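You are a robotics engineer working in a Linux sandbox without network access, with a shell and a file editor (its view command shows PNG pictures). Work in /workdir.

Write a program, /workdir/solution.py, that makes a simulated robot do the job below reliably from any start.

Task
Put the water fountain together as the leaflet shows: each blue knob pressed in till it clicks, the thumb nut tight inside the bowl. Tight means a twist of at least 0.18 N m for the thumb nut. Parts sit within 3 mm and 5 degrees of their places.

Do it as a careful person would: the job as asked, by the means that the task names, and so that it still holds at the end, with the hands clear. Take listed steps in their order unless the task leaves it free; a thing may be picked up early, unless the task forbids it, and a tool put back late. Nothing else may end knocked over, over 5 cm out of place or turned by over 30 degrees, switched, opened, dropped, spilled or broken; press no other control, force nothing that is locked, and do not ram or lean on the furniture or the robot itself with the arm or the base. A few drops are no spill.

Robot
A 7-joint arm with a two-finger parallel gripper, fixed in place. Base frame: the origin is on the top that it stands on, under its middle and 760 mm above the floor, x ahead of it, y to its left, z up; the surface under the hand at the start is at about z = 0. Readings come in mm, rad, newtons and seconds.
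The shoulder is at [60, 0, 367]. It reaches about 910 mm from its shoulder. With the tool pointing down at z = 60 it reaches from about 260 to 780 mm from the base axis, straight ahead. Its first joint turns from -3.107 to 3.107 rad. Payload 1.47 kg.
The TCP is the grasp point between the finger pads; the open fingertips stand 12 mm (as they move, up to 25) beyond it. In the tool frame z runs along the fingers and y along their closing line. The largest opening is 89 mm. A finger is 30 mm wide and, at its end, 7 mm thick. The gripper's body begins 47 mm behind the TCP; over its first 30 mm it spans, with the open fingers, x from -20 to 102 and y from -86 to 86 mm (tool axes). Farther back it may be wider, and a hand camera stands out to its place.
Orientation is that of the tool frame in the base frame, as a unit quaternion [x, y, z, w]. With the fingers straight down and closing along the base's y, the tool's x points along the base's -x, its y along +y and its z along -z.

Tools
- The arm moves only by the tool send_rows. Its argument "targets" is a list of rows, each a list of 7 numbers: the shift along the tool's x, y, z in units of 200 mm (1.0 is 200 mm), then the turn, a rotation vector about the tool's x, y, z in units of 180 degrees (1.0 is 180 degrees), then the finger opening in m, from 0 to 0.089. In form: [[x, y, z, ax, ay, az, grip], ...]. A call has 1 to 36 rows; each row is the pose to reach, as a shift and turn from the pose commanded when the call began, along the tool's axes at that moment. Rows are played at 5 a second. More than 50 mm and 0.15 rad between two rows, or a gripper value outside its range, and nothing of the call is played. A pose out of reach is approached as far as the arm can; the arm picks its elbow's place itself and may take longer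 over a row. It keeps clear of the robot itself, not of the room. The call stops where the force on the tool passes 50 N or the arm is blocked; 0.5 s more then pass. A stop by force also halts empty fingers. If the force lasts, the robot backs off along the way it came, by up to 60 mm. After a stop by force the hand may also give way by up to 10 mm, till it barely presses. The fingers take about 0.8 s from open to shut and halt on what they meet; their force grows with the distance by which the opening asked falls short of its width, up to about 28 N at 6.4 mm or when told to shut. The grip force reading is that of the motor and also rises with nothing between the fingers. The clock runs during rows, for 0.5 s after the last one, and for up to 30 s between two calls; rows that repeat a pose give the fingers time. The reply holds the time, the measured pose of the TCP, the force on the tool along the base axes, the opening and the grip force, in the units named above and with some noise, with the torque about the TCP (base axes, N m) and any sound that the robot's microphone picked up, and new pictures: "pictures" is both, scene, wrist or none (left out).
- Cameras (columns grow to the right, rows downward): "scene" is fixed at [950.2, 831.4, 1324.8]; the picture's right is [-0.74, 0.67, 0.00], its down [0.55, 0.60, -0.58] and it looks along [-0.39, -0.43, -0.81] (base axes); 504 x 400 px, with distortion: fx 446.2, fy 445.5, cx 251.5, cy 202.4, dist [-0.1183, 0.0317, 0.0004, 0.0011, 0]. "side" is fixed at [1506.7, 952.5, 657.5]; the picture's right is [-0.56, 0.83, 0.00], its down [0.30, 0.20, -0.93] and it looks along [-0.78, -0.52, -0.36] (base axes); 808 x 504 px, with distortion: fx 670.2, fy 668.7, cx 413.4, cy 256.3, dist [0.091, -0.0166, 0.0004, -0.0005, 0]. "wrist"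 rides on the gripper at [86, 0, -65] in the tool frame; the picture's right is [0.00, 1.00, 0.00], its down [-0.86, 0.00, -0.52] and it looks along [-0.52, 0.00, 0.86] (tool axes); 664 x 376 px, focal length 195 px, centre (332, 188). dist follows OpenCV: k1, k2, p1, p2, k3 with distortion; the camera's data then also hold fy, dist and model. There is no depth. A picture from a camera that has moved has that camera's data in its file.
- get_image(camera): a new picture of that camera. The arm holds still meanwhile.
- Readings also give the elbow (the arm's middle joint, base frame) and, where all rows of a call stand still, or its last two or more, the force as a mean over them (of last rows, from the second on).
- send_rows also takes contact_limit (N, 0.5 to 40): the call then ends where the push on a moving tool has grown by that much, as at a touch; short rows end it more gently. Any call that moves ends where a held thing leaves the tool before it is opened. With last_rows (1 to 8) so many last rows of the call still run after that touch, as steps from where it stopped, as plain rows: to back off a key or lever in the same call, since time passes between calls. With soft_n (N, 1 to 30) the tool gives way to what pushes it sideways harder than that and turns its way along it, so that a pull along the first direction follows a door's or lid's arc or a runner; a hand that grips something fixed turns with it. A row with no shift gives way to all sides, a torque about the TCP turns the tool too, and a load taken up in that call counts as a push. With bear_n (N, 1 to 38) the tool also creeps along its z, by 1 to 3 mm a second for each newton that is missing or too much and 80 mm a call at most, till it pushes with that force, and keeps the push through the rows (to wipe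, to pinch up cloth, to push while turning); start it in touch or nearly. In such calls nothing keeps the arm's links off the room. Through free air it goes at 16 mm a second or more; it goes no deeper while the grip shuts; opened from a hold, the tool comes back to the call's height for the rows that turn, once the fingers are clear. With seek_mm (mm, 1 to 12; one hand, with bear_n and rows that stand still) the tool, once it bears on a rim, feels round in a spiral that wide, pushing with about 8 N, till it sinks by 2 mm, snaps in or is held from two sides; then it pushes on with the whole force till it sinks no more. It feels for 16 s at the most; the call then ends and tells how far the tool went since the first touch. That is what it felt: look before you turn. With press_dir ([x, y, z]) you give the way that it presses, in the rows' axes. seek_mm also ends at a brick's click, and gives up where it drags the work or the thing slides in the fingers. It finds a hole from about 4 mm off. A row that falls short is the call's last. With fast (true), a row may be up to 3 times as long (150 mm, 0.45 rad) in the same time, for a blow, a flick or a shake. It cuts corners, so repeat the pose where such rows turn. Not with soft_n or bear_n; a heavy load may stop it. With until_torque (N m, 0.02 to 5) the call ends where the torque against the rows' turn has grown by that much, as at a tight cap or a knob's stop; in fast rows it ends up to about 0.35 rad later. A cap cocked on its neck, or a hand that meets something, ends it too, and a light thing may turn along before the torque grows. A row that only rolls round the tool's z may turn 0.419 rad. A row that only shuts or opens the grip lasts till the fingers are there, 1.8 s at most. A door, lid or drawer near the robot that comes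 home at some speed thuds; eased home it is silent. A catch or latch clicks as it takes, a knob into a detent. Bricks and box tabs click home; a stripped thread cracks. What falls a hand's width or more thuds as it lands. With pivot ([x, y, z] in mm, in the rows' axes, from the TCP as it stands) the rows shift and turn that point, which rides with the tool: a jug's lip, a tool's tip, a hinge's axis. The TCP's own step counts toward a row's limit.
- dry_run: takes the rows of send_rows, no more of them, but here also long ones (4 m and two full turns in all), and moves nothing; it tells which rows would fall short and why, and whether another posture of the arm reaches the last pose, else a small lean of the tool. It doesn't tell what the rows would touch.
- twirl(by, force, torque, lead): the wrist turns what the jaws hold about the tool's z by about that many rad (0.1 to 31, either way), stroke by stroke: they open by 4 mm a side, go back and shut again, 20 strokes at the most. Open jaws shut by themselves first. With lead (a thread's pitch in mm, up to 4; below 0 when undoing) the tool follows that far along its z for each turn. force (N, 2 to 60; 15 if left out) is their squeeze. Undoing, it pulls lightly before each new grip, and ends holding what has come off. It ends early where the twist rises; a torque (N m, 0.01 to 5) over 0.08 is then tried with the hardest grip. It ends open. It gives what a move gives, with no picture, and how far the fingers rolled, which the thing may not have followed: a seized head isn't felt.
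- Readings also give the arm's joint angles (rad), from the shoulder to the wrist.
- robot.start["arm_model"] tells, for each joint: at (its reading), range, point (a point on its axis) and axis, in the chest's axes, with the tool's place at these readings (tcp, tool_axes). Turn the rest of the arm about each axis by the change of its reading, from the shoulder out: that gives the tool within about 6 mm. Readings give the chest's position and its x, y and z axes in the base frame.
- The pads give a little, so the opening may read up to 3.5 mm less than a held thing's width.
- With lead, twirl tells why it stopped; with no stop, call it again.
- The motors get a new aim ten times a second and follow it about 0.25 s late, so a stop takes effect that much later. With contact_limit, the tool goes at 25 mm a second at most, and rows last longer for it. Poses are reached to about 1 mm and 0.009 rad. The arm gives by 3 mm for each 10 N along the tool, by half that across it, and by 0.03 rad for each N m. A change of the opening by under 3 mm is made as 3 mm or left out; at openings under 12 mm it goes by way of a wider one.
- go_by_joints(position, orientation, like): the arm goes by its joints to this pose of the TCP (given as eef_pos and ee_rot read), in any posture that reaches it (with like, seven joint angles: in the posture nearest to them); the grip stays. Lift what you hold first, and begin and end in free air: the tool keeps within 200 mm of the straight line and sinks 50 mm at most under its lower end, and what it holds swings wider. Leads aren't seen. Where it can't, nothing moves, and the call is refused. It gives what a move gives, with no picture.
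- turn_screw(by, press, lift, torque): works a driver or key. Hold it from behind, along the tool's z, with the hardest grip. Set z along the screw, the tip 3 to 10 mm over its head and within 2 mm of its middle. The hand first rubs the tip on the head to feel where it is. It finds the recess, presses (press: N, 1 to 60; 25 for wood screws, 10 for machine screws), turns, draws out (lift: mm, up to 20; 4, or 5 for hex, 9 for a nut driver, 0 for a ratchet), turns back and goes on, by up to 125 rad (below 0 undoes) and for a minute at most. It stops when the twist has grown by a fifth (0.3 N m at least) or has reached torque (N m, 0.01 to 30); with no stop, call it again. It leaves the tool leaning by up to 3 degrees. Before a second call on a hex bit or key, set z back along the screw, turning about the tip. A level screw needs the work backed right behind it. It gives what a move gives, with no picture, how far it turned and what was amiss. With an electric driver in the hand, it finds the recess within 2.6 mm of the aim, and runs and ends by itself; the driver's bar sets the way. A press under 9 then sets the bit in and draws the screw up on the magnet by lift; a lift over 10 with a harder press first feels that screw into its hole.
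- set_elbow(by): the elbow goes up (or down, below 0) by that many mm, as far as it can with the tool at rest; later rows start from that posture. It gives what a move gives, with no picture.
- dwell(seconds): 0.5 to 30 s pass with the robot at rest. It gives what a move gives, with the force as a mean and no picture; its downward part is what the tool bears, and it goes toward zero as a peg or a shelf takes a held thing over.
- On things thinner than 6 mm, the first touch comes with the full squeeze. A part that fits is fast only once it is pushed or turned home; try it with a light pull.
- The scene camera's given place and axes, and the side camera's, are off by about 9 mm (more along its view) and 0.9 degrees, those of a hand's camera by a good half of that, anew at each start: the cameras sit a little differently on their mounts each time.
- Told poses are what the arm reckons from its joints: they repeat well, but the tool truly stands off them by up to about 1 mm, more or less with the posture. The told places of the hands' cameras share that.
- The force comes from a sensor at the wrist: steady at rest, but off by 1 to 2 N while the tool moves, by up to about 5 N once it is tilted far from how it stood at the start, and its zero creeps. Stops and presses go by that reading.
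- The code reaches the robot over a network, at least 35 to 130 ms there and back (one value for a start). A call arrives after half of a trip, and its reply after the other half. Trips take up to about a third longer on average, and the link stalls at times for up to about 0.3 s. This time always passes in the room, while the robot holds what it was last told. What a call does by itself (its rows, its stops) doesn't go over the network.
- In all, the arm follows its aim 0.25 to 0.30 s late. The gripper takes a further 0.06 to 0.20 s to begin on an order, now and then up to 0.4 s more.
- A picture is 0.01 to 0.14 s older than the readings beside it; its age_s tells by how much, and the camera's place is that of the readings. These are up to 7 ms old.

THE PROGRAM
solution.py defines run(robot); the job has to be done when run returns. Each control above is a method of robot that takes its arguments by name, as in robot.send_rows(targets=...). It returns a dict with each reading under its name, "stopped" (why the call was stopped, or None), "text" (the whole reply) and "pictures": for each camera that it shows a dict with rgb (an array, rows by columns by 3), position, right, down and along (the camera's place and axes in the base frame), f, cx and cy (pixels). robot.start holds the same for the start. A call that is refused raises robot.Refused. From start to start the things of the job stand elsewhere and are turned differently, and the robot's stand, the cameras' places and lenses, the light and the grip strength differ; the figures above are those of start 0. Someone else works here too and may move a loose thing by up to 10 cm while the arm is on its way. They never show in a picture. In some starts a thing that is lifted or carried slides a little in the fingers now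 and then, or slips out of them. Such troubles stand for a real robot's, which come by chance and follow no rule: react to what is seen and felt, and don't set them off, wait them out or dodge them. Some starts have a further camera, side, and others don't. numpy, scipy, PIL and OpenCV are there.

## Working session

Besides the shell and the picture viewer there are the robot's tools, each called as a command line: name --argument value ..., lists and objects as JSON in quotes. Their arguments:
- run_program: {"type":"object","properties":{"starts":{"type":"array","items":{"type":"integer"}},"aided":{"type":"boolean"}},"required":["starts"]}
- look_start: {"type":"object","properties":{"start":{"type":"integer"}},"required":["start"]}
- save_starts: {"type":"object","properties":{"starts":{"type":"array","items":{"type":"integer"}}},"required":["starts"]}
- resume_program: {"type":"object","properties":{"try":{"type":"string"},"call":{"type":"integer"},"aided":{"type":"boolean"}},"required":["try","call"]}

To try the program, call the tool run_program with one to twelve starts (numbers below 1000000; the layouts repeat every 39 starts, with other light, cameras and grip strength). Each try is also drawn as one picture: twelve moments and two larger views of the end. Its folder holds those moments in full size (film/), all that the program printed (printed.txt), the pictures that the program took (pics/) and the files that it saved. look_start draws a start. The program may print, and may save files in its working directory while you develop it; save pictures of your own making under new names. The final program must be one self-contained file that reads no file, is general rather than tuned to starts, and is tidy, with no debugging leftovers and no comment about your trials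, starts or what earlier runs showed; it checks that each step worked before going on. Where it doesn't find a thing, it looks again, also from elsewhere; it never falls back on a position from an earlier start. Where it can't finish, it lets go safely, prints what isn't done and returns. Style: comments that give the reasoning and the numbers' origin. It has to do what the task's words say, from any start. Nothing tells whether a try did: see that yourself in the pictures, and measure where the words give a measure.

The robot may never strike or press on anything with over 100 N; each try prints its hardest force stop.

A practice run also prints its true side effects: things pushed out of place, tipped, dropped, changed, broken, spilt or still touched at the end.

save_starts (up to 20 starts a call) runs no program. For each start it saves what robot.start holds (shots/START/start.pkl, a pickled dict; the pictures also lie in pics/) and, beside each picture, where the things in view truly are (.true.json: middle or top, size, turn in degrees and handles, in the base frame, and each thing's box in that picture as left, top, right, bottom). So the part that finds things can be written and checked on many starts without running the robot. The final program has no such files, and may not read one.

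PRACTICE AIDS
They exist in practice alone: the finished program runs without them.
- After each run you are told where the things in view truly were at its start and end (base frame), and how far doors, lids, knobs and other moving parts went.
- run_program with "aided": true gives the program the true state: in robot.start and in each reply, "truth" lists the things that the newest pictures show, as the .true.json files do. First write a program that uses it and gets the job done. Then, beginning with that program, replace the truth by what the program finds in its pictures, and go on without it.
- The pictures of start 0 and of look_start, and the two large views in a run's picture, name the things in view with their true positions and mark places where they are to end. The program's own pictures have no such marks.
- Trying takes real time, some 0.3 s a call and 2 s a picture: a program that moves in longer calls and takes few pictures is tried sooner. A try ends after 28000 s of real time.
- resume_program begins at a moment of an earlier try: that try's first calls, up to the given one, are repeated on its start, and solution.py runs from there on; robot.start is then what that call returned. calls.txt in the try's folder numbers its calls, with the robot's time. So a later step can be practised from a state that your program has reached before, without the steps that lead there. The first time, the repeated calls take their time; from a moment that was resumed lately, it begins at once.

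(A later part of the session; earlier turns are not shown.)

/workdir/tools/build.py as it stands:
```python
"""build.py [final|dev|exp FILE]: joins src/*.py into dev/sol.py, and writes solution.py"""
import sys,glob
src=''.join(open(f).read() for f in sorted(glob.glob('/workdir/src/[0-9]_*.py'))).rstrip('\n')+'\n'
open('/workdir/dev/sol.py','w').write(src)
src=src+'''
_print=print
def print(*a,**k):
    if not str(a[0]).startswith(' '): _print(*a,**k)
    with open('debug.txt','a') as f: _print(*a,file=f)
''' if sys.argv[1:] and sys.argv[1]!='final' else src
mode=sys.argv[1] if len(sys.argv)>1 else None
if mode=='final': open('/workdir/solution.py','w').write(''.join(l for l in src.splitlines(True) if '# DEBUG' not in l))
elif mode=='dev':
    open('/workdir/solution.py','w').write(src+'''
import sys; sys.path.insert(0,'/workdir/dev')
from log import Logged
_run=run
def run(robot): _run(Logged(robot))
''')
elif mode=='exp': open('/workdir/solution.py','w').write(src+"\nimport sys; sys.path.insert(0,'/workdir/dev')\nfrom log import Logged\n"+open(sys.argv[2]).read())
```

```bash
cd /workdir && cat src/7_job.py
```

```text
# ------------------------------------------------------------------------------------ the job

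PITCH, NUT_TRAVEL = 1.25, 8.0           # of the stud's M8 thread; from the nut's seat to the bowl
# N m: well over the 0.18 asked, for all the noise, and under the 0.6 at which the foot turns.
TIGHT, TIGHT_ENOUGH = 0.33, 0.26
# A stroke on the nut, and the last joint's angle that keeps it in the middle of that joint's range.
STROKE, WOUND_BACK = 3.0, -1.5
# An even spiral of places round the lid's seat: it drops in from about 1.7 mm off.
HOPS = [1.5 * np.sqrt(k) * heading(137.5 * k) for k in range(1, 13)]


def laid(kind, pose):
    """How a part is to rest when it is put aside."""
    return np.eye(4) if upright(pose) and kind != "knob" else RESTS[kind][0][0]


class Job:
    def __init__(self, robot):
        self.arm = Arm(robot)
        self.bench, self.mishaps = Bench(self.arm), (Trouble, robot.Refused)
        self.grasp, self.failed = None, []      # the grasp in use, and tool poses that came to nothing

    # ---- taking and laying down

    def best_grasp(self, things, family, *ignored):
        """The best of a family of grasps on any of the things: its score, the thing and the grasp."""
        best = (-np.inf, None, None)
        for thing in things:
            grasps = family(thing.kind, thing.pose)
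            if grasps:
                scores = rate_grasps(self.arm.model, grasps, thing, self.bench.obstacles(thing, *ignored))
                tries = np.array([sum(alike(grasp.tool(thing.pose), tool, 15, 12) for tool in self.failed)
                                  for grasp in grasps])
                scores -= np.where(tries < 2, tries, np.inf)
                best = max(best, (scores.max(), thing, grasps[scores.argmax()]), key=lambda one: one[0])
        return best

    def choose(self, kind):
        """The next thing to take, its grasp, and how to lay it down (None: it goes to its seat)."""
        things = self.bench.all(kind, seated=False)
        # The nut has to be turned from above, so a lying one is first stood on the table.
        for family, rest in ((top_grasps, None), (leaning_grasps, np.eye(4) if kind == "nut" else None),
                             (freeing_grasps, RESTS[kind][0][0])):
            _, thing, grasp = self.best_grasp(things, family)
            if thing:                   # what may lie cocked on the fountain is levelled on the table
                return thing, grasp, np.eye(4) if kind in WIDE and thing.floor else rest
        # Each of them is hemmed in, so the nearest other part that opens a way is moved aside.
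        others = [thing for thing in self.bench.things if thing.kind in SEATS and not thing.seated]
        for other in sorted(others, key=lambda other: min(apart(other.pose, thing.pose) for thing in things)):
            for family in (top_grasps, freeing_grasps):
                _, thing, grasp = self.best_grasp([other], family)
                if thing and any(self.best_grasp(things, way, other)[1] for way in (top_grasps, freeing_grasps)):
                    return thing, grasp, laid(thing.kind, thing.pose)
        self.failed.clear()
        raise Trouble(f"the fingers cannot get at the {kind}")

    def still_good(self, thing, grasp, planned):
        tool = grasp.tool(thing.pose)
        return thing in self.bench.things and alike(tool, planned, 15, 18) and np.isfinite(
            rate(self.arm.model, [tool], hand(grasp.opening), self.bench.obstacles(thing), least=-1.5)[0])

    def take(self, thing, grasp):
        """Closes the fingers on a part; False if a close look calls for another plan."""
        arm, bench, planned = self.arm, self.bench, grasp.tool(thing.pose)
        self.failed.append(planned)
        over, views, may_tip = raised(planned, HOVER), [], thing.kind == "knob" and lies(thing.pose)
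        if may_tip:                     # only a look from the side tells whether it lies level
            views += bench.glance([raised(over, z) @ shift(0, y, 0) for z in (0, 60) for y in (-80, 80)])
        bench.go(over)
        arm.jaws(grasp.opening)
        views.append(bench.look())
        bench.watch(views[-1], thing)
        if not self.still_good(thing, grasp, planned):
            return False
        arm.line(raised(grasp.tool(thing.pose), HOVER))
        if not arm.line(raised(grasp.tool(thing.pose), CLOSE), contact_limit=6):
            raise Trouble(f"the hand did not get down to the {thing.kind}")
        views.append(bench.look())
        if not bench.refine(thing, views[-2:]) or not self.still_good(thing, grasp, planned):
            arm.line(raised(arm.aim, HOVER - CLOSE))
            return False
        tool = grasp.tool(thing.pose)
        hold = inverse(tool) @ true_rest(thing.pose, views) if may_tip else grasp.hold
        arm.line(raised(tool, CLOSE))
        arm.line(tool, contact_limit=6)
        if apart(arm.pose, tool) > (15 if thing.kind in WIDE else 2.5):     # a cocked part is met sooner
            raise Trouble(f"the fingers did not get round the {thing.kind}")
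        arm.jaws(0)
        if not grasp.widths[0] < arm.width < grasp.widths[1]:
            raise Trouble(f"the fingers closed to {arm.width:.0f} mm on the {thing.kind}")
        arm.holding, bench.held, bench.hold, self.grasp = arm.width, thing, hold, grasp
        self.failed.pop()
        return True

    def rate_places(self, poses, balls):
        return rate(self.arm.model, np.array(poses) @ inverse(self.bench.hold), balls, self.bench.obstacles(), 0)

    def lower(self, pose, clear):
        """Brings the held part over a pose, and down from where it is clear until it touches."""
        arm, bench, tool = self.arm, self.bench, pose @ inverse(self.bench.hold)
        bench.go(raised(tool, clear + 25))
        if pose[2, 3] > ON_FOUNTAIN and bench.held.kind != "knob":      # a leaning hand looks past the foot
            bench.check_foot(bench.one("foot"), bench.look())
        arm.line(raised(tool, -3), contact_limit=4)

    def release(self, pose, rise):
        arm, bench = self.arm, self.bench
        bench.held.pose, bench.held = pose, None
        arm.jaws(self.grasp.opening)
        arm.line(raised(arm.aim, rise), speed=80)

    def free_spots(self):
        """A few places with much room round them, near the hand and at an easy reach."""
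        grid = table_grid(25, 20)
        room = gaps(grid.reshape(-1, 1, 3), np.array([170.0]), self.bench.obstacles(), table=False)
        merit = 1 + (np.minimum(room, 0).reshape(grid.shape[:2])
                     - 0.4 * np.abs(np.linalg.norm(grid[..., :2] - SHOULDER, axis=2) - 500)
                     - 0.05 * np.linalg.norm(grid - self.arm.pose[:3, 3], axis=2)) / 400
        # The table goes on for this far round the foot, and no nearer to the robot.
        merit[(np.abs(grid - self.bench.one("foot").pose[:3, 3] - (95, 0, 0)) > (145, 400, 99)).any(2)] = 0
        return peaks(merit, 25, 70, 6)

    def lay_down(self, rest):
        """Sets the held part down where it can be taken again well, or else back where it was."""
        bench, thing = self.bench, self.bench.held
        rest = min((rest @ turn("z", roll) for roll in range(0, 360, 15)),      # with the hand on top
                   key=lambda rolled: (rolled @ inverse(bench.hold))[2, 2])
        best, place = -np.inf, thing.pose
        for rank, spot in enumerate(self.free_spots()):
            poses = [shift(spot, 0) @ turn("z", yaw) @ rest for yaw in range(0, 360, 20)]
            for pose, score in zip(poses, self.rate_places(poses, bench.balls(self.grasp.opening)) - rank / 3):
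                if score > best and lies(pose):
                    score += 1 + self.best_grasp([Thing(thing.kind, pose)], leaning_grasps)[0]
                if score > best:
                    best, place = score, pose
        if place is thing.pose:
            self.failed.append(place @ inverse(bench.hold))
        self.lower(place, HOVER - 25)
        # A knob that has swung round in the fingers hangs 23 mm lower; any higher, it is on something.
        if (self.arm.pose @ bench.hold)[2, 3] > place[2, 3] + 25:
            raise Trouble(f"something is in the way under the {thing.kind}")
        thing.floor *= place is thing.pose
        self.release(place @ turn("z", bearing(-place[2])) if lies(place) else place, HOVER)    # unrolled

    # ---- putting together

    def bring(self):
        """Brings the held part down onto the seat, and in the turn, that suits the arm best."""
        kind = self.bench.held.kind
        seats = [seat @ turn("z", yaw) for seat in self.bench.seats(kind)
                 for yaw in range(0, 360, 90 if kind == "cross" else 15)]
        scores = self.rate_places(raised(np.array(seats), 3), hand(self.grasp.opening))
        if kind == "nut":
            rolls = self.arm.model.postures(np.array(seats) @ inverse(self.bench.hold))[0][:, 6]
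            scores -= np.abs(rolls - WOUND_BACK)
        if not np.isfinite(scores.max()):
            raise Trouble(f"the arm cannot bring the {kind} to its seat")
        self.lower(seats[scores.argmax()], SEATS[kind].clear)
        return seats[scores.argmax()]

    def arrived(self, seat):
        """Whether the held part is down on its seat. It may have slid in the fingers, so also by sight."""
        kind, pose = self.bench.held.kind, self.arm.pose @ self.bench.hold
        reckoned = pose[2, 3] - seat[2, 3]
        seen, score = gauge(kind, raised(pose, -reckoned), [self.bench.look()])
        print(" over", kind, round(reckoned, 1), round(seen, 1), round(score, 2))      # DEBUG
        if reckoned < -12:
            raise Trouble(f"there is no seat under the {kind}")
        return reckoned < 2.5 or (seen < SEATS[kind].slack and score > FAINT_MATCH and kind != "knob")

    def settle(self, seat):
        """Bears on the held part; while that leaves it on a rim, feels round for the way in."""
        arm, kind = self.arm, self.bench.held.kind
        arm.press(7 if kind == "knob" else 4)
        tries = list(HOPS if kind == "lid" else (3, 6))
        while not (arm.clicked or self.arrived(seat)):
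            if not tries:
                raise Trouble(f"the {kind} did not go on")
            if kind == "lid":           # dragged round by its knob, it would tip in the fingers
                tool = shift(tries.pop(0)) @ seat @ inverse(self.bench.hold)
                arm.line(raised(arm.aim, 8))
                arm.line(shift(0, 0, arm.aim[2, 3] - tool[2, 3]) @ tool)
                arm.line(raised(tool, -3), contact_limit=4)
            else:
                arm.press(8, seek_mm=tries.pop(0))

    def click(self):
        """Presses a knob harder step by step, so that it gets no more force than it needs."""
        for newtons in range(10, 39, 4):
            if not self.arm.clicked:
                self.arm.press(newtons)
                if self.arm.clicked: print(" snap", newtons)      # DEBUG
        if not self.arm.clicked:
            raise Trouble("a knob did not click")

    def tighten(self):
        """Turns the nut on in small steps; True once it holds the twist.

        The fingers slip over the knurls with a twist that rises and falls every 30 degrees, so
        in a weak grip the most that a whole such period gives has to do. The hand bears down
        with about 7 N (the arm gives 0.3 mm to a newton), or the foot would creep round too.
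        """
        arm, twists, start = self.arm, [0.0], self.arm.aim
        arm.jaws(0)
        arm.line(raised(start, -2.5))
        while len(twists) < 20 and twists[-1] < TIGHT:
            arm.send([nudge([0, 0, 0.1 * part, 0, 0, part]) for part in (1, 2, 2, 2)])
            twists.append(arm.twist())
        arm.jaws(self.grasp.opening)
        arm.line(start)
        print(" twists", np.round(twists, 2))      # DEBUG
        return max(twists) > TIGHT_ENOUGH

    def catch(self):
        """Gives the nut a stroke without letting go, and tries it with a light pull.

        Its height does not tell: on top of the stud it stands only 2 mm higher.
        """
        arm = self.arm
        roll = np.degrees(WOUND_BACK + STROKE - arm.joints[6])
        arm.line(arm.aim @ turn("z", min(roll, 175)), bear_n=4, until_torque=0.2)
        arm.line(raised(arm.aim, 5))    # the arm gives: this pulls with about 9 N, or with the nut's 1.2
        print(" pull", arm.force.round(1), arm.pose[2, 3].round(1))      # DEBUG
        if arm.force[2] > -4:
            raise Trouble("the nut did not catch the thread")
        arm.press(2)

    def screw(self):
        """Runs the nut down, which takes 13 strokes, and tightens it.

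        Left to go back by itself between strokes, the arm may swing its elbow far out.
        """
        arm, sunk, stopped = self.arm, 0.0, None
        start = arm.aim @ turn("z", np.degrees(WOUND_BACK - arm.joints[6]))
        self.catch()
        for _ in range(24):
            arm.jaws(self.grasp.opening)
            # Half of the way first, for a line takes the shorter way round.
            arm.line(arm.aim @ turn("z", np.degrees(WOUND_BACK - arm.joints[6]) / 2))
            arm.line(raised(start, -min(sunk, NUT_TRAVEL)))
            if stopped and self.tighten():
                return
            sunk += PITCH / (2 * np.pi) * arm.twirl(by=STROKE, force=20, torque=0.25, lead=PITCH)
            print(" twirled", arm.joints.round(2), arm.pose[2, 3].round(1), arm.stopped)      # DEBUG
            stopped = arm.stopped
            if arm.width < 1:
                raise Trouble("the nut has come off the stud")
        raise Trouble("the nut does not get tight")

    def fasten(self, seat):
        """Pushes or screws the held part home, lets go, and looks whether it stays there."""
        arm, thing = self.arm, self.bench.held
        self.settle(seat)
        if thing.kind == "knob":
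            self.click()
        if thing.kind == "nut":
            self.screw()
            seat = raised(seat, -NUT_TRAVEL)
        self.release(seat, 30)
        if thing.kind != "knob":        # a knob's click has told more than a picture can
            views = [self.bench.look()]
            (seen, score), aside = gauge(thing.kind, seat, views), apart(centred(thing.kind, seat, views), seat)
            print(" released", round(seen, 1), round(score, 2), round(aside, 1))      # DEBUG
            # A picture from aslant puts a part that sits right up to 3 mm aside, a cocked one 7.
            if seen > SEATS[thing.kind].slack + 1.5 or aside > 4.5 or score < FAINT_MATCH:
                raise Trouble(f"the {thing.kind} does not sit right")
        thing.seated = True
        arm.line(raised(arm.aim, SEATS[thing.kind].clear))

    def step(self, kind):
        """Does the next thing towards getting a part of this kind on."""
        arm, bench = self.arm, self.bench
        if kind == "knob":
            bench.find_sockets()
        thing, grasp, rest = self.choose(kind)
        if not self.take(thing, grasp):
            print(" replan", kind)      # DEBUG
            return
        if thing.floor > ON_FOUNTAIN and rest is None:      # it may have caught, so it is not pulled at
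            self.fasten(min(bench.seats(kind), key=lambda seat: apart(seat, thing.pose)))
        elif not arm.line(raised(arm.aim, HOVER), speed=80):
            raise Trouble(f"the {thing.kind} did not come up")
        elif rest is None:
            self.fasten(self.bring())
        else:
            self.lay_down(rest)

    def let_go(self):
        """After a mishap: gets the hand empty and clear."""
        arm, bench = self.arm, self.bench
        # The heaviest part weighs 3 N; one that takes more to lift is stuck, and is left there.
        if arm.holding and not arm.line(raised(arm.aim, 20), contact_limit=8) and arm.stopped:
            arm.press(2)
            arm.holding = 0.0
        if not arm.holding:
            bench.held = None
            arm.jaws(arm.width + 8)
        arm.line(raised(arm.aim, np.clip(380 - arm.pose[2, 3], 0, HOVER)), speed=60)
        if arm.holding:
            self.lay_down(laid(bench.held.kind, arm.pose @ bench.hold))

    def put_on(self, kind):
        """Gets all parts of a kind on. After each mishap it looks at everything anew."""
        bench, upsets, upset = self.bench, 0, False
        for _ in range(12 + 6 * STOCK[kind]):
            try:
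                if upset:
                    self.let_go()
                if upset or not bench.all(kind, seated=False):
                    bench.survey(kind)
                if not bench.all(kind, seated=False):
                    raise Trouble(f"no {kind} is to be seen")
                upset = False
                self.step(kind)
            except self.mishaps as mishap:
                print(f"With the {kind}: {mishap}.")
                upsets, upset = upsets + 1, True
            if len(bench.all(kind, seated=True)) == STOCK[kind]:
                return True
            if upsets > 5 + 2 * STOCK[kind]:
                break
        return False

    def withdraw(self):
        """Leaves the hand empty and clear; at worst a held part is set down right where it is."""
        for _ in range(3):
            try:
                return self.let_go()
            except self.mishaps:
                pass
        self.arm.holding = 0.0
        self.arm.line(raised(self.arm.aim, -self.arm.pose[2, 3]), contact_limit=4)
        self.let_go()


def run(robot):
    job, left = Job(robot), list(SEATS)
    while left and job.put_on(left[0]):
        left.pop(0)
    job.withdraw()
    print(f"Not done: the {', '.join(left)} still to go on." if left else "The fountain is put together.")
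```

```bash
cd /workdir && cat src/5_grasp.py src/6_bench.py
```

```text
# --------------------------------------------------------------------------------- grasps

class Grasp:
    """How the hand takes a part: the part's pose in the tool frame, the opening and the widths to expect."""

    def __init__(self, pose, tips, yaw, width, tilt=0.0, play=7.0, penalty=0.0, narrowest=None):
        self.hold = inverse(pointing_down(tips, yaw, tilt) @ shift(0, 0, -fingertip(narrowest or width))) @ pose
        self.opening, self.penalty = round(width + 2 * play), penalty
        self.widths = ((narrowest or width) - 3, width + 3)     # the pads give by up to 3 mm

    def tool(self, pose):
        return pose @ inverse(self.hold)


def top_grasps(kind, pose):
    """Grasps from straight above, for a part that stands as it will sit."""
    place, yaws = pose[:3, 3], np.arange(0, 360, 15)
    if not upright(pose):
        return []
    if kind == "cross":                 # between the arms, which the fingers' edges line up
        return [Grasp(pose, place + 25 * UP, bearing(pose[:3, 0]) + yaw, 44) for yaw in yaws[3::6]]
    if kind == "bowl":                  # it is wider than the jaws open, so by its wall
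        return [Grasp(pose, place + 62 * heading(yaw) + 55 * UP, yaw + side, 5, play=9)
                for yaw in yaws for side in (-90, 90)]
    height, width = {"knob": (17, 22.6), "washer": (1.8, 42), "nut": (29, 29),
                     "sieve": (12, 16), "lid": (46, 23)}[kind]
    return [Grasp(pose, place + height * UP, yaw, width, play=play, penalty=penalty)
            for yaw in yaws for play, penalty in ((7, 0), (3.5, 0.5))]


def leaning_grasps(kind, pose):
    """Grasps of a lying knob or nut by its head, from which the wrist can bring it upright.

    The fingers lean towards the part's lower end, their lowest corner 2 mm over the table. On a
    knob their front corner stays 2 mm behind the collar's underside, clear of the socket. The nut
    is to be stood on the table, which the camera only clears with a lean of 47 degrees or more.
    """
    if not lies(pose):
        return []
    head = (pose @ shift(0, 0, 25 if kind == "knob" else 39))[:3, 3] - ROUND[kind][-1][0] * UP
    yaw, grasps = bearing(-pose[:3, 2]), []
    width, best, tilts = (22.6, 28, (4, 12, 20, 28, 36)) if kind == "knob" else (29, 50, (47, 53, 59))
    for tilt, (play, penalty) in itertools.product(tilts, ((6, 0), (3, 0.5))):
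        ahead = 11 - 15 * np.cos(np.radians(tilt)) if kind == "knob" else 6
        tips = head + ahead * heading(yaw) + (2 + 15 * np.sin(np.radians(tilt))) * UP
        grasps.append(Grasp(pose, tips, yaw, width, tilt, play, penalty + abs(tilt - best) / 40))
    return grasps


def freeing_grasps(kind, pose):
    """Grasps that only serve to lay a knob or nut somewhere else, from a tight place or its head.

    Across a lying part or end to end is best. At a slant, the part turns as the fingers close.
    """
    if upright(pose):
        return []
    (radius, low, high, _), grasps = ROUND[kind][-1], []
    head, points = (pose @ shift(0, 0, (low + high) / 2))[:3, 3], carry(pose, skin(kind)[:, :3])
    floor, first = points[:, 2].min(), bearing(pose[:3, 2] if lies(pose) else pose[:3, 0])
    # From its head it is turned by 90 degrees; over the table the hand can lean from -40 to 58.
    tilts, asides = ((-25, 0, 25), range(-12, 13, 4)) if lies(pose) else ((-36, 54), [0])
    for yaw in range(0, 360, 15):
        way, closing = heading(first + yaw), heading(first + yaw + 90)
        across = (points - head) @ closing if lies(pose) else np.array([-radius, radius])
        middle = head * [1, 1, 0] + (across.min() + across.max()) / 2 * closing
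        skew = abs((yaw + 45) % 90 - 45) / 20 + 0.5 * abs(np.sin(np.radians(yaw))) if lies(pose) else 0
        for aside, tilt, play in itertools.product(asides, tilts, (5, 2.5)):
            tips = middle + aside * way + (floor + 2.5 + 15 * np.sin(np.radians(abs(tilt)))) * UP
            penalty = skew + abs(aside) / 12 + abs(tilt) / 40 + (5 - play) / 5
            grasps.append(Grasp(pose, tips, first + yaw, np.ptp(across), tilt, play, penalty, 2 * radius))
    return grasps


HOVER, CLOSE = 105.0, 35.0      # the hand looks at a part from these heights over the grasp


def rate(model, poses, balls, obstacles, least=1.0, above=HOVER):
    """How good each tool pose is, coming from above: clear of things and easy for the arm.

    -inf marks one that comes nearer to something than least, or that the arm cannot take.
    """
    poses = np.array(poses)
    gap = np.min([clearance(raised(poses, part * above), balls, obstacles, table=False)
                  for part in (0, 0.2, 0.45, 0.7, 1)], 0)
    body = balls[balls[:, 3] > 15]      # fingers may come near the table, the hand's body may not
    usable = np.flatnonzero((gap >= least) & (clearance(poses, body, []) > 4))
    scores = np.full(len(poses), -np.inf)
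    if len(usable):
        joints, cost = model.postures(poses[usable])
        lifts = np.isfinite(model.postures(raised(poses[usable], above))[1])
        cost[~lifts | (model.link_gaps(joints, obstacles) < 0)] = np.inf
        scores[usable] = -cost - 5 / (2 + np.minimum(gap[usable], 20))
    return scores


def rate_grasps(model, grasps, thing, obstacles):
    """Rates grasps of a thing; on the hand's way down, nothing may hide it from the camera."""
    tools, mark = np.array([grasp.tool(thing.pose) for grasp in grasps]), mark_of(thing.kind, thing.pose)
    eyes, along = carry(tools, CAMERA_AT[None]), np.linspace(0, 0.8, 12)[:, None]
    sight = np.hstack([(eyes + height * UP) * (1 - along) + mark * along for height in (HOVER, CLOSE)])
    plain, scores = gaps(sight, np.array([5.0]), obstacles) > 0, np.full(len(grasps), -np.inf)
    openings = np.array([grasp.opening for grasp in grasps])
    for opening in set(openings[plain]):
        same = plain & (openings == opening)
        scores[same] = rate(model, tools[same], hand(opening), obstacles)
    return scores - [grasp.penalty for grasp in grasps]


# ------------------------------------------------------------------ what is where on the table

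# How many there are of each thing, in an order that finds the most telling ones first.
KINDS = {"foot": 1, "lid": 1, "cross": 1, "bowl": 1, "sieve": 1, "nut": 1, "holder": 1,
         "washer": 1, "knob": 4, "leaflet": 1}
STOCK = {kind: count for kind, count in KINDS.items() if kind in ROUND}
# Under this match a thing is taken not to be there. Small things blur, so they match less well.
LEAST_MATCH = {"foot": 0.32, "lid": 0.3, "cross": 0.25, "bowl": 0.22, "sieve": 0.4, "washer": 0.38,
               "nut": 0.25, "knob": 0.12, "holder": 0.28, "leaflet": 0.2}
FAINT_MATCH = 0.1       # does for a part that the hand or other parts half hide
# What a small part that falls may come to lie on: the height and radius of each such floor.
FLOORS = {"sieve": (3, 52), "bowl": (4.5, 42), "foot": (20, 68), "holder": (20, 105)}
WIDE = ("bowl", "sieve", "lid")         # these may come to lie cocked, on a rim or on another part
ON_FOUNTAIN = 50.0      # any floor over this height is a seat on the fountain

# The leaflet's order. For each part: the height of its seat over the table; how far over the seat
# it is clear of what it goes onto (the stud ends at 160, the bowl's rim at 220); and how far over
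# the seat it may seem to be and still have gone on, which is well under where it would stick.
# The nut's seat is where it sinks to on the stud's end, before it is screwed down.
Seat = collections.namedtuple("Seat", "height clear slack")
SEATS = {"cross": Seat(99, 57, 6), "knob": Seat(125, 22, 2.5), "washer": Seat(137, 35, 5),
         "bowl": Seat(145, 27, 5), "nut": Seat(157.5, 77, 2.2), "sieve": Seat(204, 28, 5),
         "lid": Seat(216, 20, 2.5)}

# Camera places and yaws that between them see all the table that the arm reaches.
SURVEY = [((330, 520, 430), 15), ((400, 230, 430), 0), ((400, -40, 430), 0), ((320, -330, 430), -15),
          ((640, -150, 290), -50), ((640, 300, 290), 50)]
# Before the first look, anything as tall as the foot or the leaflet may stand anywhere.
UNKNOWN = [box(np.eye(4), (-100, -700, 0), (800, 900, 165)), box(np.eye(4), (-100, 230, 0), (180, 900, 240))]
# Someone may have moved a loose part, so the hand travels over the tallest, the bowl.
LOOSE_LAYER = box(np.eye(4), (-100, -700, 0), (800, 900, 60))


class Thing:
    def __init__(self, kind, pose, floor=0.0):
        self.kind, self.pose, self.floor, self.seated = kind, pose, floor, kind == "foot"


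class Bench:
    """What is known of the things, and the looking that keeps it true."""

    def __init__(self, arm):
        self.arm, self.things, self.refuted = arm, [], []
        self.held, self.hold = None, None       # the part in the hand and its pose in the tool frame
        self.wood, self.mount = None, np.eye(4)

    def all(self, kind, seated=None):
        return [thing for thing in self.things if thing.kind == kind and seated in (None, thing.seated)]

    def one(self, kind):
        return self.all(kind)[0]

    def lacking(self):
        return [kind for kind, count in STOCK.items() if len(self.all(kind)) < count]

    def seats(self, kind):
        """The free seats for a kind of part."""
        if kind != "knob":
            return [raised(self.one("foot").pose, SEATS[kind].height)]
        cross = raised(self.one("cross").pose, SEATS[kind].height - SEATS["cross"].height)
        return [cross @ socket for socket in SOCKETS
                if all(apart(cross @ socket, knob.pose) > 30 for knob in self.all(kind, seated=True))]

    # ---- getting about

    def obstacles(self, *but):
        return STAND + [solid for thing in self.things if thing not in (self.held, *but)
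                        for solid in solids(thing.kind, thing.pose)]

    def balls(self, opening):
        """The hand with what it holds."""
        if not self.held:
            return hand(opening)
        part = skin(self.held.kind)
        part[:, :3] = carry(self.hold, part[:, :3])
        return np.vstack([hand(opening), part])

    def go(self, goal):
        obstacles = self.obstacles() + ([LOOSE_LAYER] if self.all("foot") else UNKNOWN)
        if not self.arm.travel(goal, self.balls(self.arm.width), obstacles):
            raise Trouble(f"the arm did not get through ({self.arm.stopped or 'out of reach'})")

    def look(self):
        self.arm.send([np.eye(4)], pictures="wrist")
        picture = self.arm.reply["pictures"]["wrist"]
        if self.wood is None:
            self.wood = wood_colour(picture)
        return View(picture, self.arm.pose, self.arm.width, self.wood, self.mount)

    def look_from(self, poses, first=False):
        """A picture from the easiest of some tool poses, or from the first that can be taken."""
        scores = rate(self.arm.model, poses, hand(self.arm.width), self.obstacles(), least=12, above=30)
        if not np.isfinite(scores.max()):
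            raise Trouble("there is no room to look")
        self.go(poses[np.argmax(np.isfinite(scores) if first else scores)])
        return self.look()

    def glance(self, poses):
        """A picture from the first of some tool poses that can be taken, as a list: it may be empty."""
        try:
            return [self.look_from(poses, first=True)]
        except Trouble:
            if self.arm.stopped:
                raise
            return []

    def tour(self, aside):
        views = []
        for place, yaw in SURVEY:       # the pole behind the arm or the fountain may be in the way
            views += self.glance([looking_from(np.add(place, aside) + other, yaw)
                                  for other in ((0, 0, 0), (50, 0, 0), (100, 0, 50))])
        if len(views) < 3:
            raise Trouble("the arm cannot look over the table")
        return views

    # ---- finding things

    def uncluttered(self, views, floor, *but):
        """The views without what known things cover, unless one of them is the floor to search."""
        covers = [hull for thing in self.things if thing not in but and not floor
                  for hull in hulls(thing.kind, thing.pose)]
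        return [view.past(covers) for view in views]

    def rests(self, kind, place, floor):
        """How a part may rest on a floor with its mark at a place."""
        if floor > ON_FOUNTAIN:
            return [(shift(0, 0, floor), 90 if kind == "cross" else 0)]
        rests = [(raised(rest, floor), period) for rest, period in RESTS[kind]]
        for holder in self.all("holder") if kind == "knob" else ():
            along, across, _ = carry(inverse(holder.pose), np.array([place]))[0]
            if np.abs(along) < 150 and np.hypot(along % HOLE_PITCH - HOLE_PITCH / 2, across) < 12:
                rests.append(IN_HOLDER)
        return rests

    def search(self, kind, views, floor=0.0, middle=(0, 0), reach=np.inf):
        """Adds the things of a kind that the views show on a floor and that are not known yet."""
        count, views = KINDS[kind], self.uncluttered(views, floor)
        if kind in STOCK:
            places = likely_places(kind, views, count - len(self.all(kind)) + 3, floor, middle, reach)
            found = [best_rest(kind, place[:2], steepest(views, place), self.rests(kind, place, floor))
                     for place in places]
        else:
            found = [search_long(kind, views)]
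        for pose, score in sorted(found, key=lambda one: -one[1]):
            if (len(self.all(kind)) < count and score * self.trust(kind, pose) > LEAST_MATCH[kind]
                    and self.has_room(kind, pose)):
                self.things.append(Thing(kind, pose, floor))

    def trust(self, kind, pose):
        """A find has to match better where a close look saw none."""
        return 0.7 ** sum(thing.kind == kind and apart(thing.pose, pose) < 20 for thing in self.refuted)

    def has_room(self, kind, pose):
        """A find lies inside no other thing. Only a washer, of its colour, is ruled out by the holder."""
        taken = [solid for thing in self.things for solid in solids(thing.kind, thing.pose)
                 if thing.kind in STOCK or (thing.kind, kind) == ("holder", "washer")]
        return gaps(mark_of(kind, pose)[None, None], np.zeros(1), taken, table=False)[0] > 0

    def identify(self, views):
        for kind, count in KINDS.items():
            if len(self.all(kind)) < count:
                self.search(kind, views)

    def search_seats(self, kind, views):
        for seat in self.seats(kind):
            seeing = steepest(views, mark_of(kind, seat))
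            seat, least = (centred(kind, seat, seeing), 1) if kind in WIDE else (seat, 2)
            rise, score = gauge(kind, seat, seeing)
            if kind in WIDE: print(" on seat", kind, seat[:2, 3].round(), round(rise, 1), round(score, 2))      # DEBUG
            if score * self.trust(kind, raised(seat, rise)) > least * FAINT_MATCH:
                self.things.append(Thing(kind, raised(seat, rise), seat[2, 3] + rise))

    def search_off_table(self, kind, views):
        """Looks for a part that may have fallen onto another one, or else onto its own seat."""
        for other in list(self.things) if kind in ("knob", "washer", "nut") else ():
            if other.kind in FLOORS and other.pose[2, 3] == 0 and kind in self.lacking():
                self.search(kind, views, FLOORS[other.kind][0], other.pose[:2, 3], FLOORS[other.kind][1])
        if kind in self.lacking():
            self.search_seats(kind, views)

    def find_foot(self, views):
        """Finds how the camera sits on the hand, and the bare foot to a fraction of a mm."""
        self.mount, self.things = calibrate(views), []
        self.identify(views)
        if not self.all("foot"):
            return []
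        # It may be moved meanwhile, so the hand keeps over its stud as if its place were unknown.
        foot, close = self.things.pop(0), []
        place = foot.pose[:3, 3]
        away = bearing(place[:2] - SHOULDER)
        for side in (-1, 1):
            for camera in ((0, 0, 268), 70 * heading(away + 60 * side) + 290 * UP):
                close.append(self.look_from([looking_from(place + camera, away + side * yaw)
                                             for yaw in (60, 75, 90)]))
        self.mount = calibrate(views + close)
        place = fit(RIM, foot.pose, close, foot.pose, (6, 6, 0, 0, 0, 0))[0][:3, 3]
        foot.pose = shift(place) @ turn("z", spigot_yaw(place, close[::2]))
        for view in close:
            self.check_foot(foot, view)
        self.things.append(foot)
        return close

    def check_foot(self, foot, view):
        """Its rim matches by about 0.7 where it is, and by less than half of that 10 mm off."""
        if self.held:
            view = view.past(hulls(self.held.kind, self.arm.pose @ self.hold))
        if likeness(RIM, foot.pose, self.uncluttered([view], 0, foot), 1.2) < 0.3:
            raise Trouble("the foot is not where it was")

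    def follow(self, part, pose, error):
        """A part of the fountain is seen at a pose; a shift within the view's error is none."""
        if apart(pose, part.pose) < error:
            pose = shift(part.pose[:3, 3] - pose[:3, 3]) @ pose
        move = pose @ inverse(part.pose)
        for thing in self.things:
            if thing.seated:
                thing.pose = move @ thing.pose

    def follow_foot(self, views):
        """Finds the foot again, which may have been pushed or moved with all that is on it."""
        foot = self.one("foot")
        place = foot.pose[:3, 3]
        starts = [shift(other[:2] - place[:2], 0) @ foot.pose
                  for other in [place, *likely_places("foot", views, 3, 0, place[:2], 120)]]
        pose, score = max((fit(RIM, start, views, start, (12, 12, 0, 0, 0, 0)) for start in starts),
                          key=lambda one: one[1])
        print(" foot", np.round(pose[:2, 3] - place[:2], 1), round(score, 2))      # DEBUG
        if score > 2 * FAINT_MATCH:
            self.follow(foot, pose, 3)

    def find_sockets(self):
        """Measures how the cross is turned, for it has some play on the spigot."""
        cross = self.one("cross")
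        place = cross.pose[:3, 3]
        top = self.look_from([looking_from(place + 220 * UP, yaw, 25) for yaw in range(0, 360, 15)])
        pose, score = best_rest("cross", place[:2], [top], self.rests("cross", place, place[2]), cross.pose)
        print(" sockets", round(score, 2), np.round(pose[:2, 3] - place[:2], 1))      # DEBUG
        if score < 2 * FAINT_MATCH:
            raise Trouble("the cross is not where it was")
        self.follow(cross, pose, 2)

    def survey(self, due):
        """Looks over the table, from other places each time, till all parts are found."""
        views, bare = [], due == "cross"
        for aside in ((0, 0, 0), (60, 110, 0), (-50, -110, 0)):
            views += self.tour(aside)
            if bare:
                views += self.find_foot(views)
                bare = not self.all("foot")
            else:
                self.follow_foot(views)
            self.things = [thing for thing in self.things if thing.seated or thing.kind == "leaflet"]
            if due == "knob":           # one left in a socket would pass for one on the table behind it
                self.search_seats(due, views)
            self.identify(views)
            if not self.lacking():
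                return
        if bare:
            raise Trouble("the foot is not to be seen")
        self.search_off_table(due, views)

    def refit(self, thing, view):
        """Measures a loose thing anew, however it rests; False if it is not where it was."""
        views, place = self.uncluttered([view], thing.floor, thing), mark_of(thing.kind, thing.pose)
        if thing.kind == "holder":
            pose, score = fit(LOOKS["holder"], thing.pose, views, thing.pose, (6, 6, 0, 0, 0, 3))
        else:
            pose, score = best_rest(thing.kind, place[:2], views,
                                    self.rests(thing.kind, place, thing.floor), thing.pose)
        there = score > (FAINT_MATCH if thing.floor else LEAST_MATCH[thing.kind])
        if there:
            thing.pose = pose
        return there

    def refine(self, thing, views):
        """Measures a part more closely; False if the last view does not show it there."""
        views, pieces = self.uncluttered(views, thing.floor, thing), looks(thing.kind, thing.pose)
        spans = (3, 3, 0, 0, 0, 8 if thing.kind == "cross" or lies(thing.pose) else 0)
        thing.pose = fit(pieces, thing.pose, views, shift(mark_of(thing.kind, thing.pose)), spans)[0]
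        print(" near", thing.kind, np.round([likeness(pieces, thing.pose, [v], 1.2) for v in views], 2))      # DEBUG
        return likeness(pieces, thing.pose, views[-1:], 1.2) > FAINT_MATCH

    def watch(self, view, target):
        """Brings the target and the loose things beside it up to date from a picture.

        What is not where it was is searched for in the picture. A neighbour that is not found
        there is left in its old place, to be on the safe side.
        """
        gone = []
        for thing in self.things:
            if thing.seated or thing.kind == "leaflet":
                continue
            mark = mark_of(thing.kind, thing.pose)[None]
            plain = view.steepness(mark)[0] > 0.7 and self.uncluttered([view], thing.floor, thing)[0].shows(mark)[0]
            if (thing is target or plain) and not self.refit(thing, view):
                gone.append(thing)
        if target in gone:
            self.refuted.append(target)
        if gone:
            self.things = [thing for thing in self.things if thing not in gone]
            self.identify([view])
            self.things += [thing for thing in gone if thing is not target
                            and len(self.all(thing.kind)) < KINDS[thing.kind]]
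```

```bash
cd /workdir && cat src/2_arm.py && cat tools/ds.py && cat runs/042_start444/printed.txt
```

```text
# ------------------------------------------------------------------------------------ arm

class Kinematics:
    """The arm's model from robot.start, for many postures at once."""

    def __init__(self, start):
        model, chest = start["arm_model"], np.array(start["chest position"])
        self.rest = np.array(model["at"])
        self.low, self.high = np.array(model["range"]).T
        self.points = np.array(model["point"]) + chest
        self.axes = unit(np.array(model["axis"]))
        self.crosses = np.array([np.cross(np.eye(3), axis) for axis in self.axes])
        self.tool = shift(np.array(model["tcp"]) + chest)
        self.tool[:3, :3] = Rotation.from_matrix(np.array(model["tool_axes"]).T).as_matrix()

    def forward(self, joints):
        """Tool poses, and the points and axes of the joints."""
        angles = (np.atleast_2d(joints) - self.rest)[:, :, None, None]
        link, points, axes = np.tile(np.eye(4), (len(angles), 1, 1)), [], []
        for i, (point, axis, cross) in enumerate(zip(self.points, self.axes, self.crosses)):
            points.append(link[:, :3, :3] @ point + link[:, :3, 3])
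            axes.append(link[:, :3, :3] @ axis)
            link[:, :3, :3] = link[:, :3, :3] @ (np.eye(3) + np.sin(angles[:, i]) * cross
                                                 + (1 - np.cos(angles[:, i])) * (cross @ cross))
            link[:, :3, 3] = points[-1] - link[:, :3, :3] @ point
        return link @ self.tool, np.stack(points, 1), np.stack(axes, 1)

    def solve(self, goals, joints, steps=30, pull=0.0):
        """Damped least squares from the given joints; pull draws the elbow up on the way.

        Returns the joints and whether they reach the goal within their ranges.
        """
        joints = np.array(np.atleast_2d(joints), float)
        for step in range(steps):
            poses, points, axes = self.forward(joints)
            # 300 mm, the length of a link, count as much as 1 rad.
            miss = np.hstack([(goals[:, :3, 3] - poses[:, :3, 3]) / 300, Rotation.from_matrix(
                goals[:, :3, :3] @ poses[:, :3, :3].transpose(0, 2, 1)).as_rotvec()])
            across = np.concatenate([np.cross(axes, poses[:, None, :3, 3] - points) / 300, axes], 2)
            jacobian = across.transpose(0, 2, 1)
            wish = np.zeros_like(joints)
            if step < steps - 6:
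                wish[:, 2] = -pull * joints[:, 2]
            rest = miss[..., None] - jacobian @ wish[..., None]
            change = (across @ np.linalg.solve(jacobian @ across + 2e-4 * np.eye(6), rest))[..., 0]
            change += wish
            joints += change / np.maximum(1, np.abs(change).max(1, keepdims=True) / 0.4)
            joints[:, ::2] = (joints[:, ::2] + np.pi) % (2 * np.pi) - np.pi
            joints[:, 1::2] = np.clip(joints[:, 1::2], self.low[1::2], self.high[1::2])
        inside = ((joints > self.low + 0.05) & (joints < self.high - 0.05)).all(1)
        return joints, inside & (np.linalg.norm(miss, axis=1) < 0.003)

    def postures(self, goals):
        """For each goal the easiest posture, elbow up, and its cost (inf: out of reach)."""
        goals = np.repeat(np.array(goals), 3, 0)
        joints = np.tile([0, 0, 0, 2.2, 0, 1.0, 0], (len(goals), 1))
        wrists = goals[:, :3, 3] - 250 * goals[:, :3, 2]
        joints[:, 0] = np.arctan2(wrists[:, 1] - SHOULDER[1], wrists[:, 0] - SHOULDER[0])
        joints[:, 4] = np.tile([-1.3, 0, 1.3], len(goals) // 3)
        joints, reached = self.solve(goals, joints, 36, pull=0.3)
        # Rows need room to either side of every joint, and a wrist that is not stretched out.
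        room = np.minimum(joints - self.low, self.high - joints)
        cost = (joints ** 2 @ [0.02, 0, 1, 0, 0.15, 0, 0.06]
                + 15 * (np.maximum(0.45 - room, 0) ** 2).sum(1)
                + 2 * np.maximum(0.4 - joints[:, 5], 0) + 3 * np.maximum(1.1 - joints[:, 3], 0))
        cost = np.where(reached, cost, np.inf).reshape(-1, 3)
        return joints.reshape(-1, 3, 7)[np.arange(len(cost)), cost.argmin(1)], cost.min(1)

    def link_gaps(self, joints, obstacles):
        """The least gap of the elbow and the forearm; off its column the robot keeps by itself."""
        obstacles = [solid for solid in obstacles if solid is not COLUMN]
        _, points, axes = self.forward(joints)
        along = np.linspace(0, 1, 6)[:, None]
        line = points[:, 3:4] * (1 - along) + points[:, 5:6] * along
        motor = points[:, 3:4] - 80 * axes[:, 3:4]      # it stands out to one side of the elbow
        return gaps(np.hstack([motor, line]), np.array([80.0, 85, 85, 80, 70, 65, 60]), obstacles)


class Arm:
    """Moves the tool and keeps the newest readings."""

    def __init__(self, robot):
        self.robot, self.model = robot, Kinematics(robot.start)
        self.holding, self.clicked = 0.0, False         # the width of what is held; whether it has clicked
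        self.read(robot.start)
        self.grip = self.width

    def read(self, reply, aim=None):
        """Takes in a reply. The tool scatters by 0.4 mm round its aim, so moves count from that."""
        self.reply, self.stopped = reply, reply["stopped"]
        self.pose = shift(reply["eef_pos"])
        self.pose[:3, :3] = Rotation.from_quat(reply["ee_rot"]).as_matrix()
        self.aim = self.pose if aim is None or self.stopped or apart(aim, self.pose) > 3 else aim
        self.joints, self.width = np.array(reply["joint angles"]), reply["width"]
        self.force = np.array(reply.get("mean force", reply["contact_force"]))
        self.clicked |= bool(re.search("heard.*(snap|click)", reply["text"]))
        gone = self.width < 1 or "left the tool" in reply["text"]
        if self.holding and (gone or self.width < self.holding - 3):
            self.holding = 0.0 if gone else self.width
            if not self.clicked:                # a knob may jump from the fingers as it snaps in
                raise Trouble(f"a part slipped {'out of' if gone else 'in'} the fingers")

    def send(self, steps, **options):
        """Plays rows, given as poses relative to the tool."""
        rows = [[*(step[:3, 3] / 200), *(Rotation.from_matrix(step[:3, :3]).as_rotvec() / np.pi),
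                 self.grip / 1000] for step in steps]
        self.read(self.robot.send_rows(targets=np.array(rows).tolist(), **options),
                  None if "bear_n" in options else self.aim @ steps[-1])

    def line(self, goal, speed=150.0, **options):
        """Goes straight to a pose (speed in mm/s); False if the tool is stopped or falls short."""
        if "contact_limit" in options:  # on something rigid, a touch at 25 mm/s can peak at 50 N
            speed = 15.0
        step = inverse(self.aim) @ goal
        way, spin = step[:3, 3], Rotation.from_matrix(step[:3, :3]).as_rotvec(degrees=True)
        # Rows are played at 5 a second, 36 to a call, and may turn by 8.6 degrees each.
        count = int(max(np.linalg.norm(way) * 5 / speed, np.linalg.norm(spin) / 7)) + 1
        poses = [self.aim @ nudge(np.append(way, spin) * k / count) for k in range(1, count + 1)]
        for first in range(0, count, 36):
            self.send(inverse(self.aim) @ poses[first:first + 36], **options)
            if self.stopped:
                return False
        return apart(self.pose, goal) < 4

    def jaws(self, opening):
        self.grip, self.holding, self.clicked = min(opening, WIDE_OPEN), 0.0, False
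        self.send([np.eye(4)] * 2)

    def press(self, newtons, **options):
        """Bears straight down with a force."""
        self.send([np.eye(4)] * 10, bear_n=newtons, press_dir=(-self.pose[2, :3]).tolist(), **options)

    def twirl(self, **options):
        """Turns what is between the fingers and opens them; returns how far they rolled (rad)."""
        self.holding = 0.0
        self.read(self.robot.twirl(**options))
        self.grip = self.width
        return self.reply["fingers rolled"]

    def twist(self):
        """The mean moment about the vertical: on a tight nut, single readings scatter by 0.1 N m."""
        moments = []
        for _ in range(6):
            self.send([np.eye(4)])
            moments.append(self.reply["moment"][2])
        return np.mean(moments)

    def route(self, goal, balls, obstacles):
        """A way up, across and down to the goal, as low as is clear: two corners, and postures."""
        last, cost = self.model.postures([goal])
        if not np.isfinite(cost[0]):
            raise Trouble("a place is out of the arm's reach")
        ends = np.array([self.aim, goal])
        # Pass things at 25 mm, but for the ends, which may lie nearer to something.
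        end_gaps = np.minimum(clearance(ends, balls, obstacles) - 1, 25)
        best = None
        # Stretching the arm on the way swings the elbow clear of the pole behind it.
        for height, stretch in itertools.product(np.arange(min(ends[:, 2, 3]), 520, 30), (0, 0.3, 0.6)):
            tops = ends.copy()
            tops[:, 2, 3] = np.maximum(tops[:, 2, 3], height)
            corners, reached = self.model.solve(tops, [self.joints, last[0]], 14)
            if not reached[1] or (not reached[0] and height > ends[0, 2, 3]):
                continue
            middle = corners.mean(0) + stretch * np.array([0, 1, 0, -1, 0, 0, 0])
            across = np.vstack([np.linspace(corners[0], middle, 13), np.linspace(middle, corners[1], 13)[1:]])
            poses = self.model.forward(across)[0]
            from_ends = np.linalg.norm(poses[:, None, :3, 3] - ends[:, :3, 3], axis=2)
            needed = np.minimum((end_gaps + 0.3 * from_ends).min(1), 25)
            spare = min((clearance(poses, balls, obstacles) - needed).min(),
                        self.model.link_gaps(across, obstacles).min())
            if best is None or spare > best[0] + 1:
                # Legs of up to 0.9 rad keep the robot's own way close to the one checked here.
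                swing = np.abs(corners[1] - corners[0]).max()
                legs = 1 if swing < 0.9 and not stretch else 2 * int(swing / 1.8 + 1)
                best = spare, tops, across[24 // legs::24 // legs]
            if spare >= 0:
                break
        if best is None or best[0] < -15:
            raise Trouble("the arm has no clear way")
        return best[1:]

    def travel(self, goal, balls, obstacles):
        """Goes to a pose in free air, in an easy posture; False if something stopped the arm."""
        tops, postures = self.route(goal, balls, obstacles)
        if apart(self.pose, tops[0]) > 3 and not self.line(tops[0]):
            return False
        for joints, pose in zip(postures, [*self.model.forward(postures)[0][:-1], tops[1]]):
            try:
                self.read(self.robot.go_by_joints(
                    position=pose[:3, 3].tolist(), like=joints.tolist(),
                    orientation=Rotation.from_matrix(pose[:3, :3]).as_quat().tolist()), pose)
            except self.robot.Refused:
                self.line(pose)
            if self.stopped:
                return False
        return apart(self.pose, goal) < 3 or self.line(goal)
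import sys,time,os; sys.path.insert(0,'/workdir/tools')
os.system('python /workdir/tools/build.py')
from data import *
import pickle, sol
from sol import *
NAMES={'fountain foot':'foot','tap cross':'cross','cork washer':'washer','glass bowl':'bowl','ice sieve':'sieve','domed lid':'lid','tap knob':'knob','thumb nut':'nut','knob holder':'holder','leaflet':'leaflet'}
import collections; NAMES=collections.defaultdict(lambda:'other',NAMES)
def toolpose(r):
    T=shift(r['eef_pos']); T[:3,:3]=Rotation.from_quat(r['ee_rot']).as_matrix(); return T
def views(run,mount=None):
    S=shots(run); wood=np.mean([wood_colour(e['reply']['pictures']['wrist']) for e in S[:4]],0); V=[]
    if mount is None:
        try: mount=pickle.load(open(run+'/mount.pkl','rb'))
        except: mount=np.eye(4)
    for e in S:
        r=e['reply']; v=View(r['pictures']['wrist'],toolpose(r),r['width'],wood,mount); v.tag=NAMES.get(e['tag'],e['tag']); v.truth=r.get('truth'); v.rgb=r['pictures']['wrist']['rgb']; v.n=e['n']; v.stack=e['stack']; V.append(v)
    return V
def vec(M): return np.r_[M[:3,3],Rotation.from_matrix(M[:3,:3]).as_rotvec()*300]
RUNS=sorted(glob.glob('/workdir/runs/01[01]_*'))
def truepose(t):
    k=NAMES[t['name']]; c=np.array(t['centre'],float); y=t['yaw']
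    if k=='knob':
        if t['tilt']<45: return shift(c[:2],c[2]-17)
        return shift(c[:2],11.3)@turn('z',y)@turn('y',-90)@shift(0,0,-17)
    if k=='nut':
        if t['tilt']<45: return shift(c[:2],c[2]-24.5)
        return shift(c)@turn('z',y+90)@turn('y',-t['tilt'])@shift(0,0,-24.5)
    if k=='leaflet': return shift(c[:2],0)@turn('z',y)@shift(0,-96.5,0)
    if k=='holder': return shift(c[:2],0)@turn('z',y+90)
    return shift(c[:2],max(0,c[2]-t['size'][2]/2-.5))@turn('z',y)
def nearest(v,kind):
    L=[t for t in v.truth if NAMES[t['name']]==kind]
    return truepose(min(L,key=lambda t:np.linalg.norm(np.array(t['centre'][:2])-v.camera[:2,3])))
def overlay(v,pieces,pose,X,half,out=300):
    uv=v.project(np.array([X]))[0]; r=half*v.focal/((X-v.camera[:3,3])@v.camera[:3,2]); k=out/(2*r)
    M=np.array([[k,0,out/2-k*uv[0]],[0,k,out/2-k*uv[1]]])
    im=cv2.warpAffine(v.rgb[:,:,::-1],M,(out,out),flags=cv2.INTER_CUBIC); im=((im/255.)**.75*255).astype(np.uint8)
    for c,_,px,n in outline(pieces,pose,v):
        for p in px: cv2.circle(im,tuple(int(round(x)) for x in (M@np.r_[p,1])*16),14,{'grey':(0,255,0),'blue':(0,255,255),'brass':(255,0,255),'dark':(0,0,255)}.get(c,(255,255,0)),-1,cv2.LINE_AA,4)
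    return im
def restore(run,n=-1):
    """a Job at call n of a run, without a robot"""
    L=[e for e in load(run) if isinstance(e['reply'],dict)]
    class R: start=L[0]["reply"]; Refused=KeyError
    e=L[-1] if n<0 else [e for e in L if e['n']==n][0]
    J=Job(R); J.arm.read(e['reply']); B=J.bench; st=e['state']; B.mount,B.wood,B.hold=st['mount'],st['wood'],st['hold']
    for k,p,s,h in st['things']:
        t=Thing(k,p); t.seated=s; B.things.append(t)
        if h: B.held=t
    return J
def jviews(run,lo=0,hi=9999,pred=None):
    V=[]; L=[e for e in load(run) if isinstance(e['reply'],dict)]; st=L[-1]['state']
    for e in L:
        if e['reply'].get('pictures') and e['name']!='start' and lo<=e['n']<=hi and (pred is None or pred(e)):
            r=unpack(e['reply']); v=View(r['pictures']['wrist'],toolpose(r),r['width'],st['wood'],st['mount'])
            v.truth=r.get('truth'); v.rgb=r['pictures']['wrist']['rgb']; v.n=e['n']; v.stack=e['stack']; v.state=e['state']; v.held=[t[0] for t in e['state']['things'] if t[3]]; v.run=run; V.append(v)
    return V
MID={'knob':17,'nut':24.5,'cross':19,'foot':80,'washer':4,'bowl':37.5,'sieve':16,'lid':32.5,'holder':10,'leaflet':0}
def centre(k,p): return (p@shift(0,0,MID[k]))[:3,3]
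def truth_near(v,k,p):
    L=[t for t in v.truth or [] if NAMES[t['name']]==k]
    return min(L,key=lambda t:np.linalg.norm(t['centre']-centre(k,p))) if L else None
With the cross: the foot is not where it was.
With the knob: the fingers did not get round the knob.
With the knob: the fingers closed to 17 mm on the knob.
With the knob: the fingers cannot get at the knob.
With the knob: the fingers cannot get at the knob.
With the knob: the fingers cannot get at the knob.
With the knob: the fingers cannot get at the knob.
With the knob: the fingers cannot get at the knob.
With the knob: the fingers cannot get at the knob.
With the knob: the fingers cannot get at the knob.
With the knob: the fingers cannot get at the knob.
With the knob: the fingers cannot get at the knob.
With the knob: the fingers cannot get at the knob.
With the knob: the fingers cannot get at the knob.
With the knob: the fingers cannot get at the knob.
Not done: the knob, washer, bowl, nut, sieve, lid still to go on.
```

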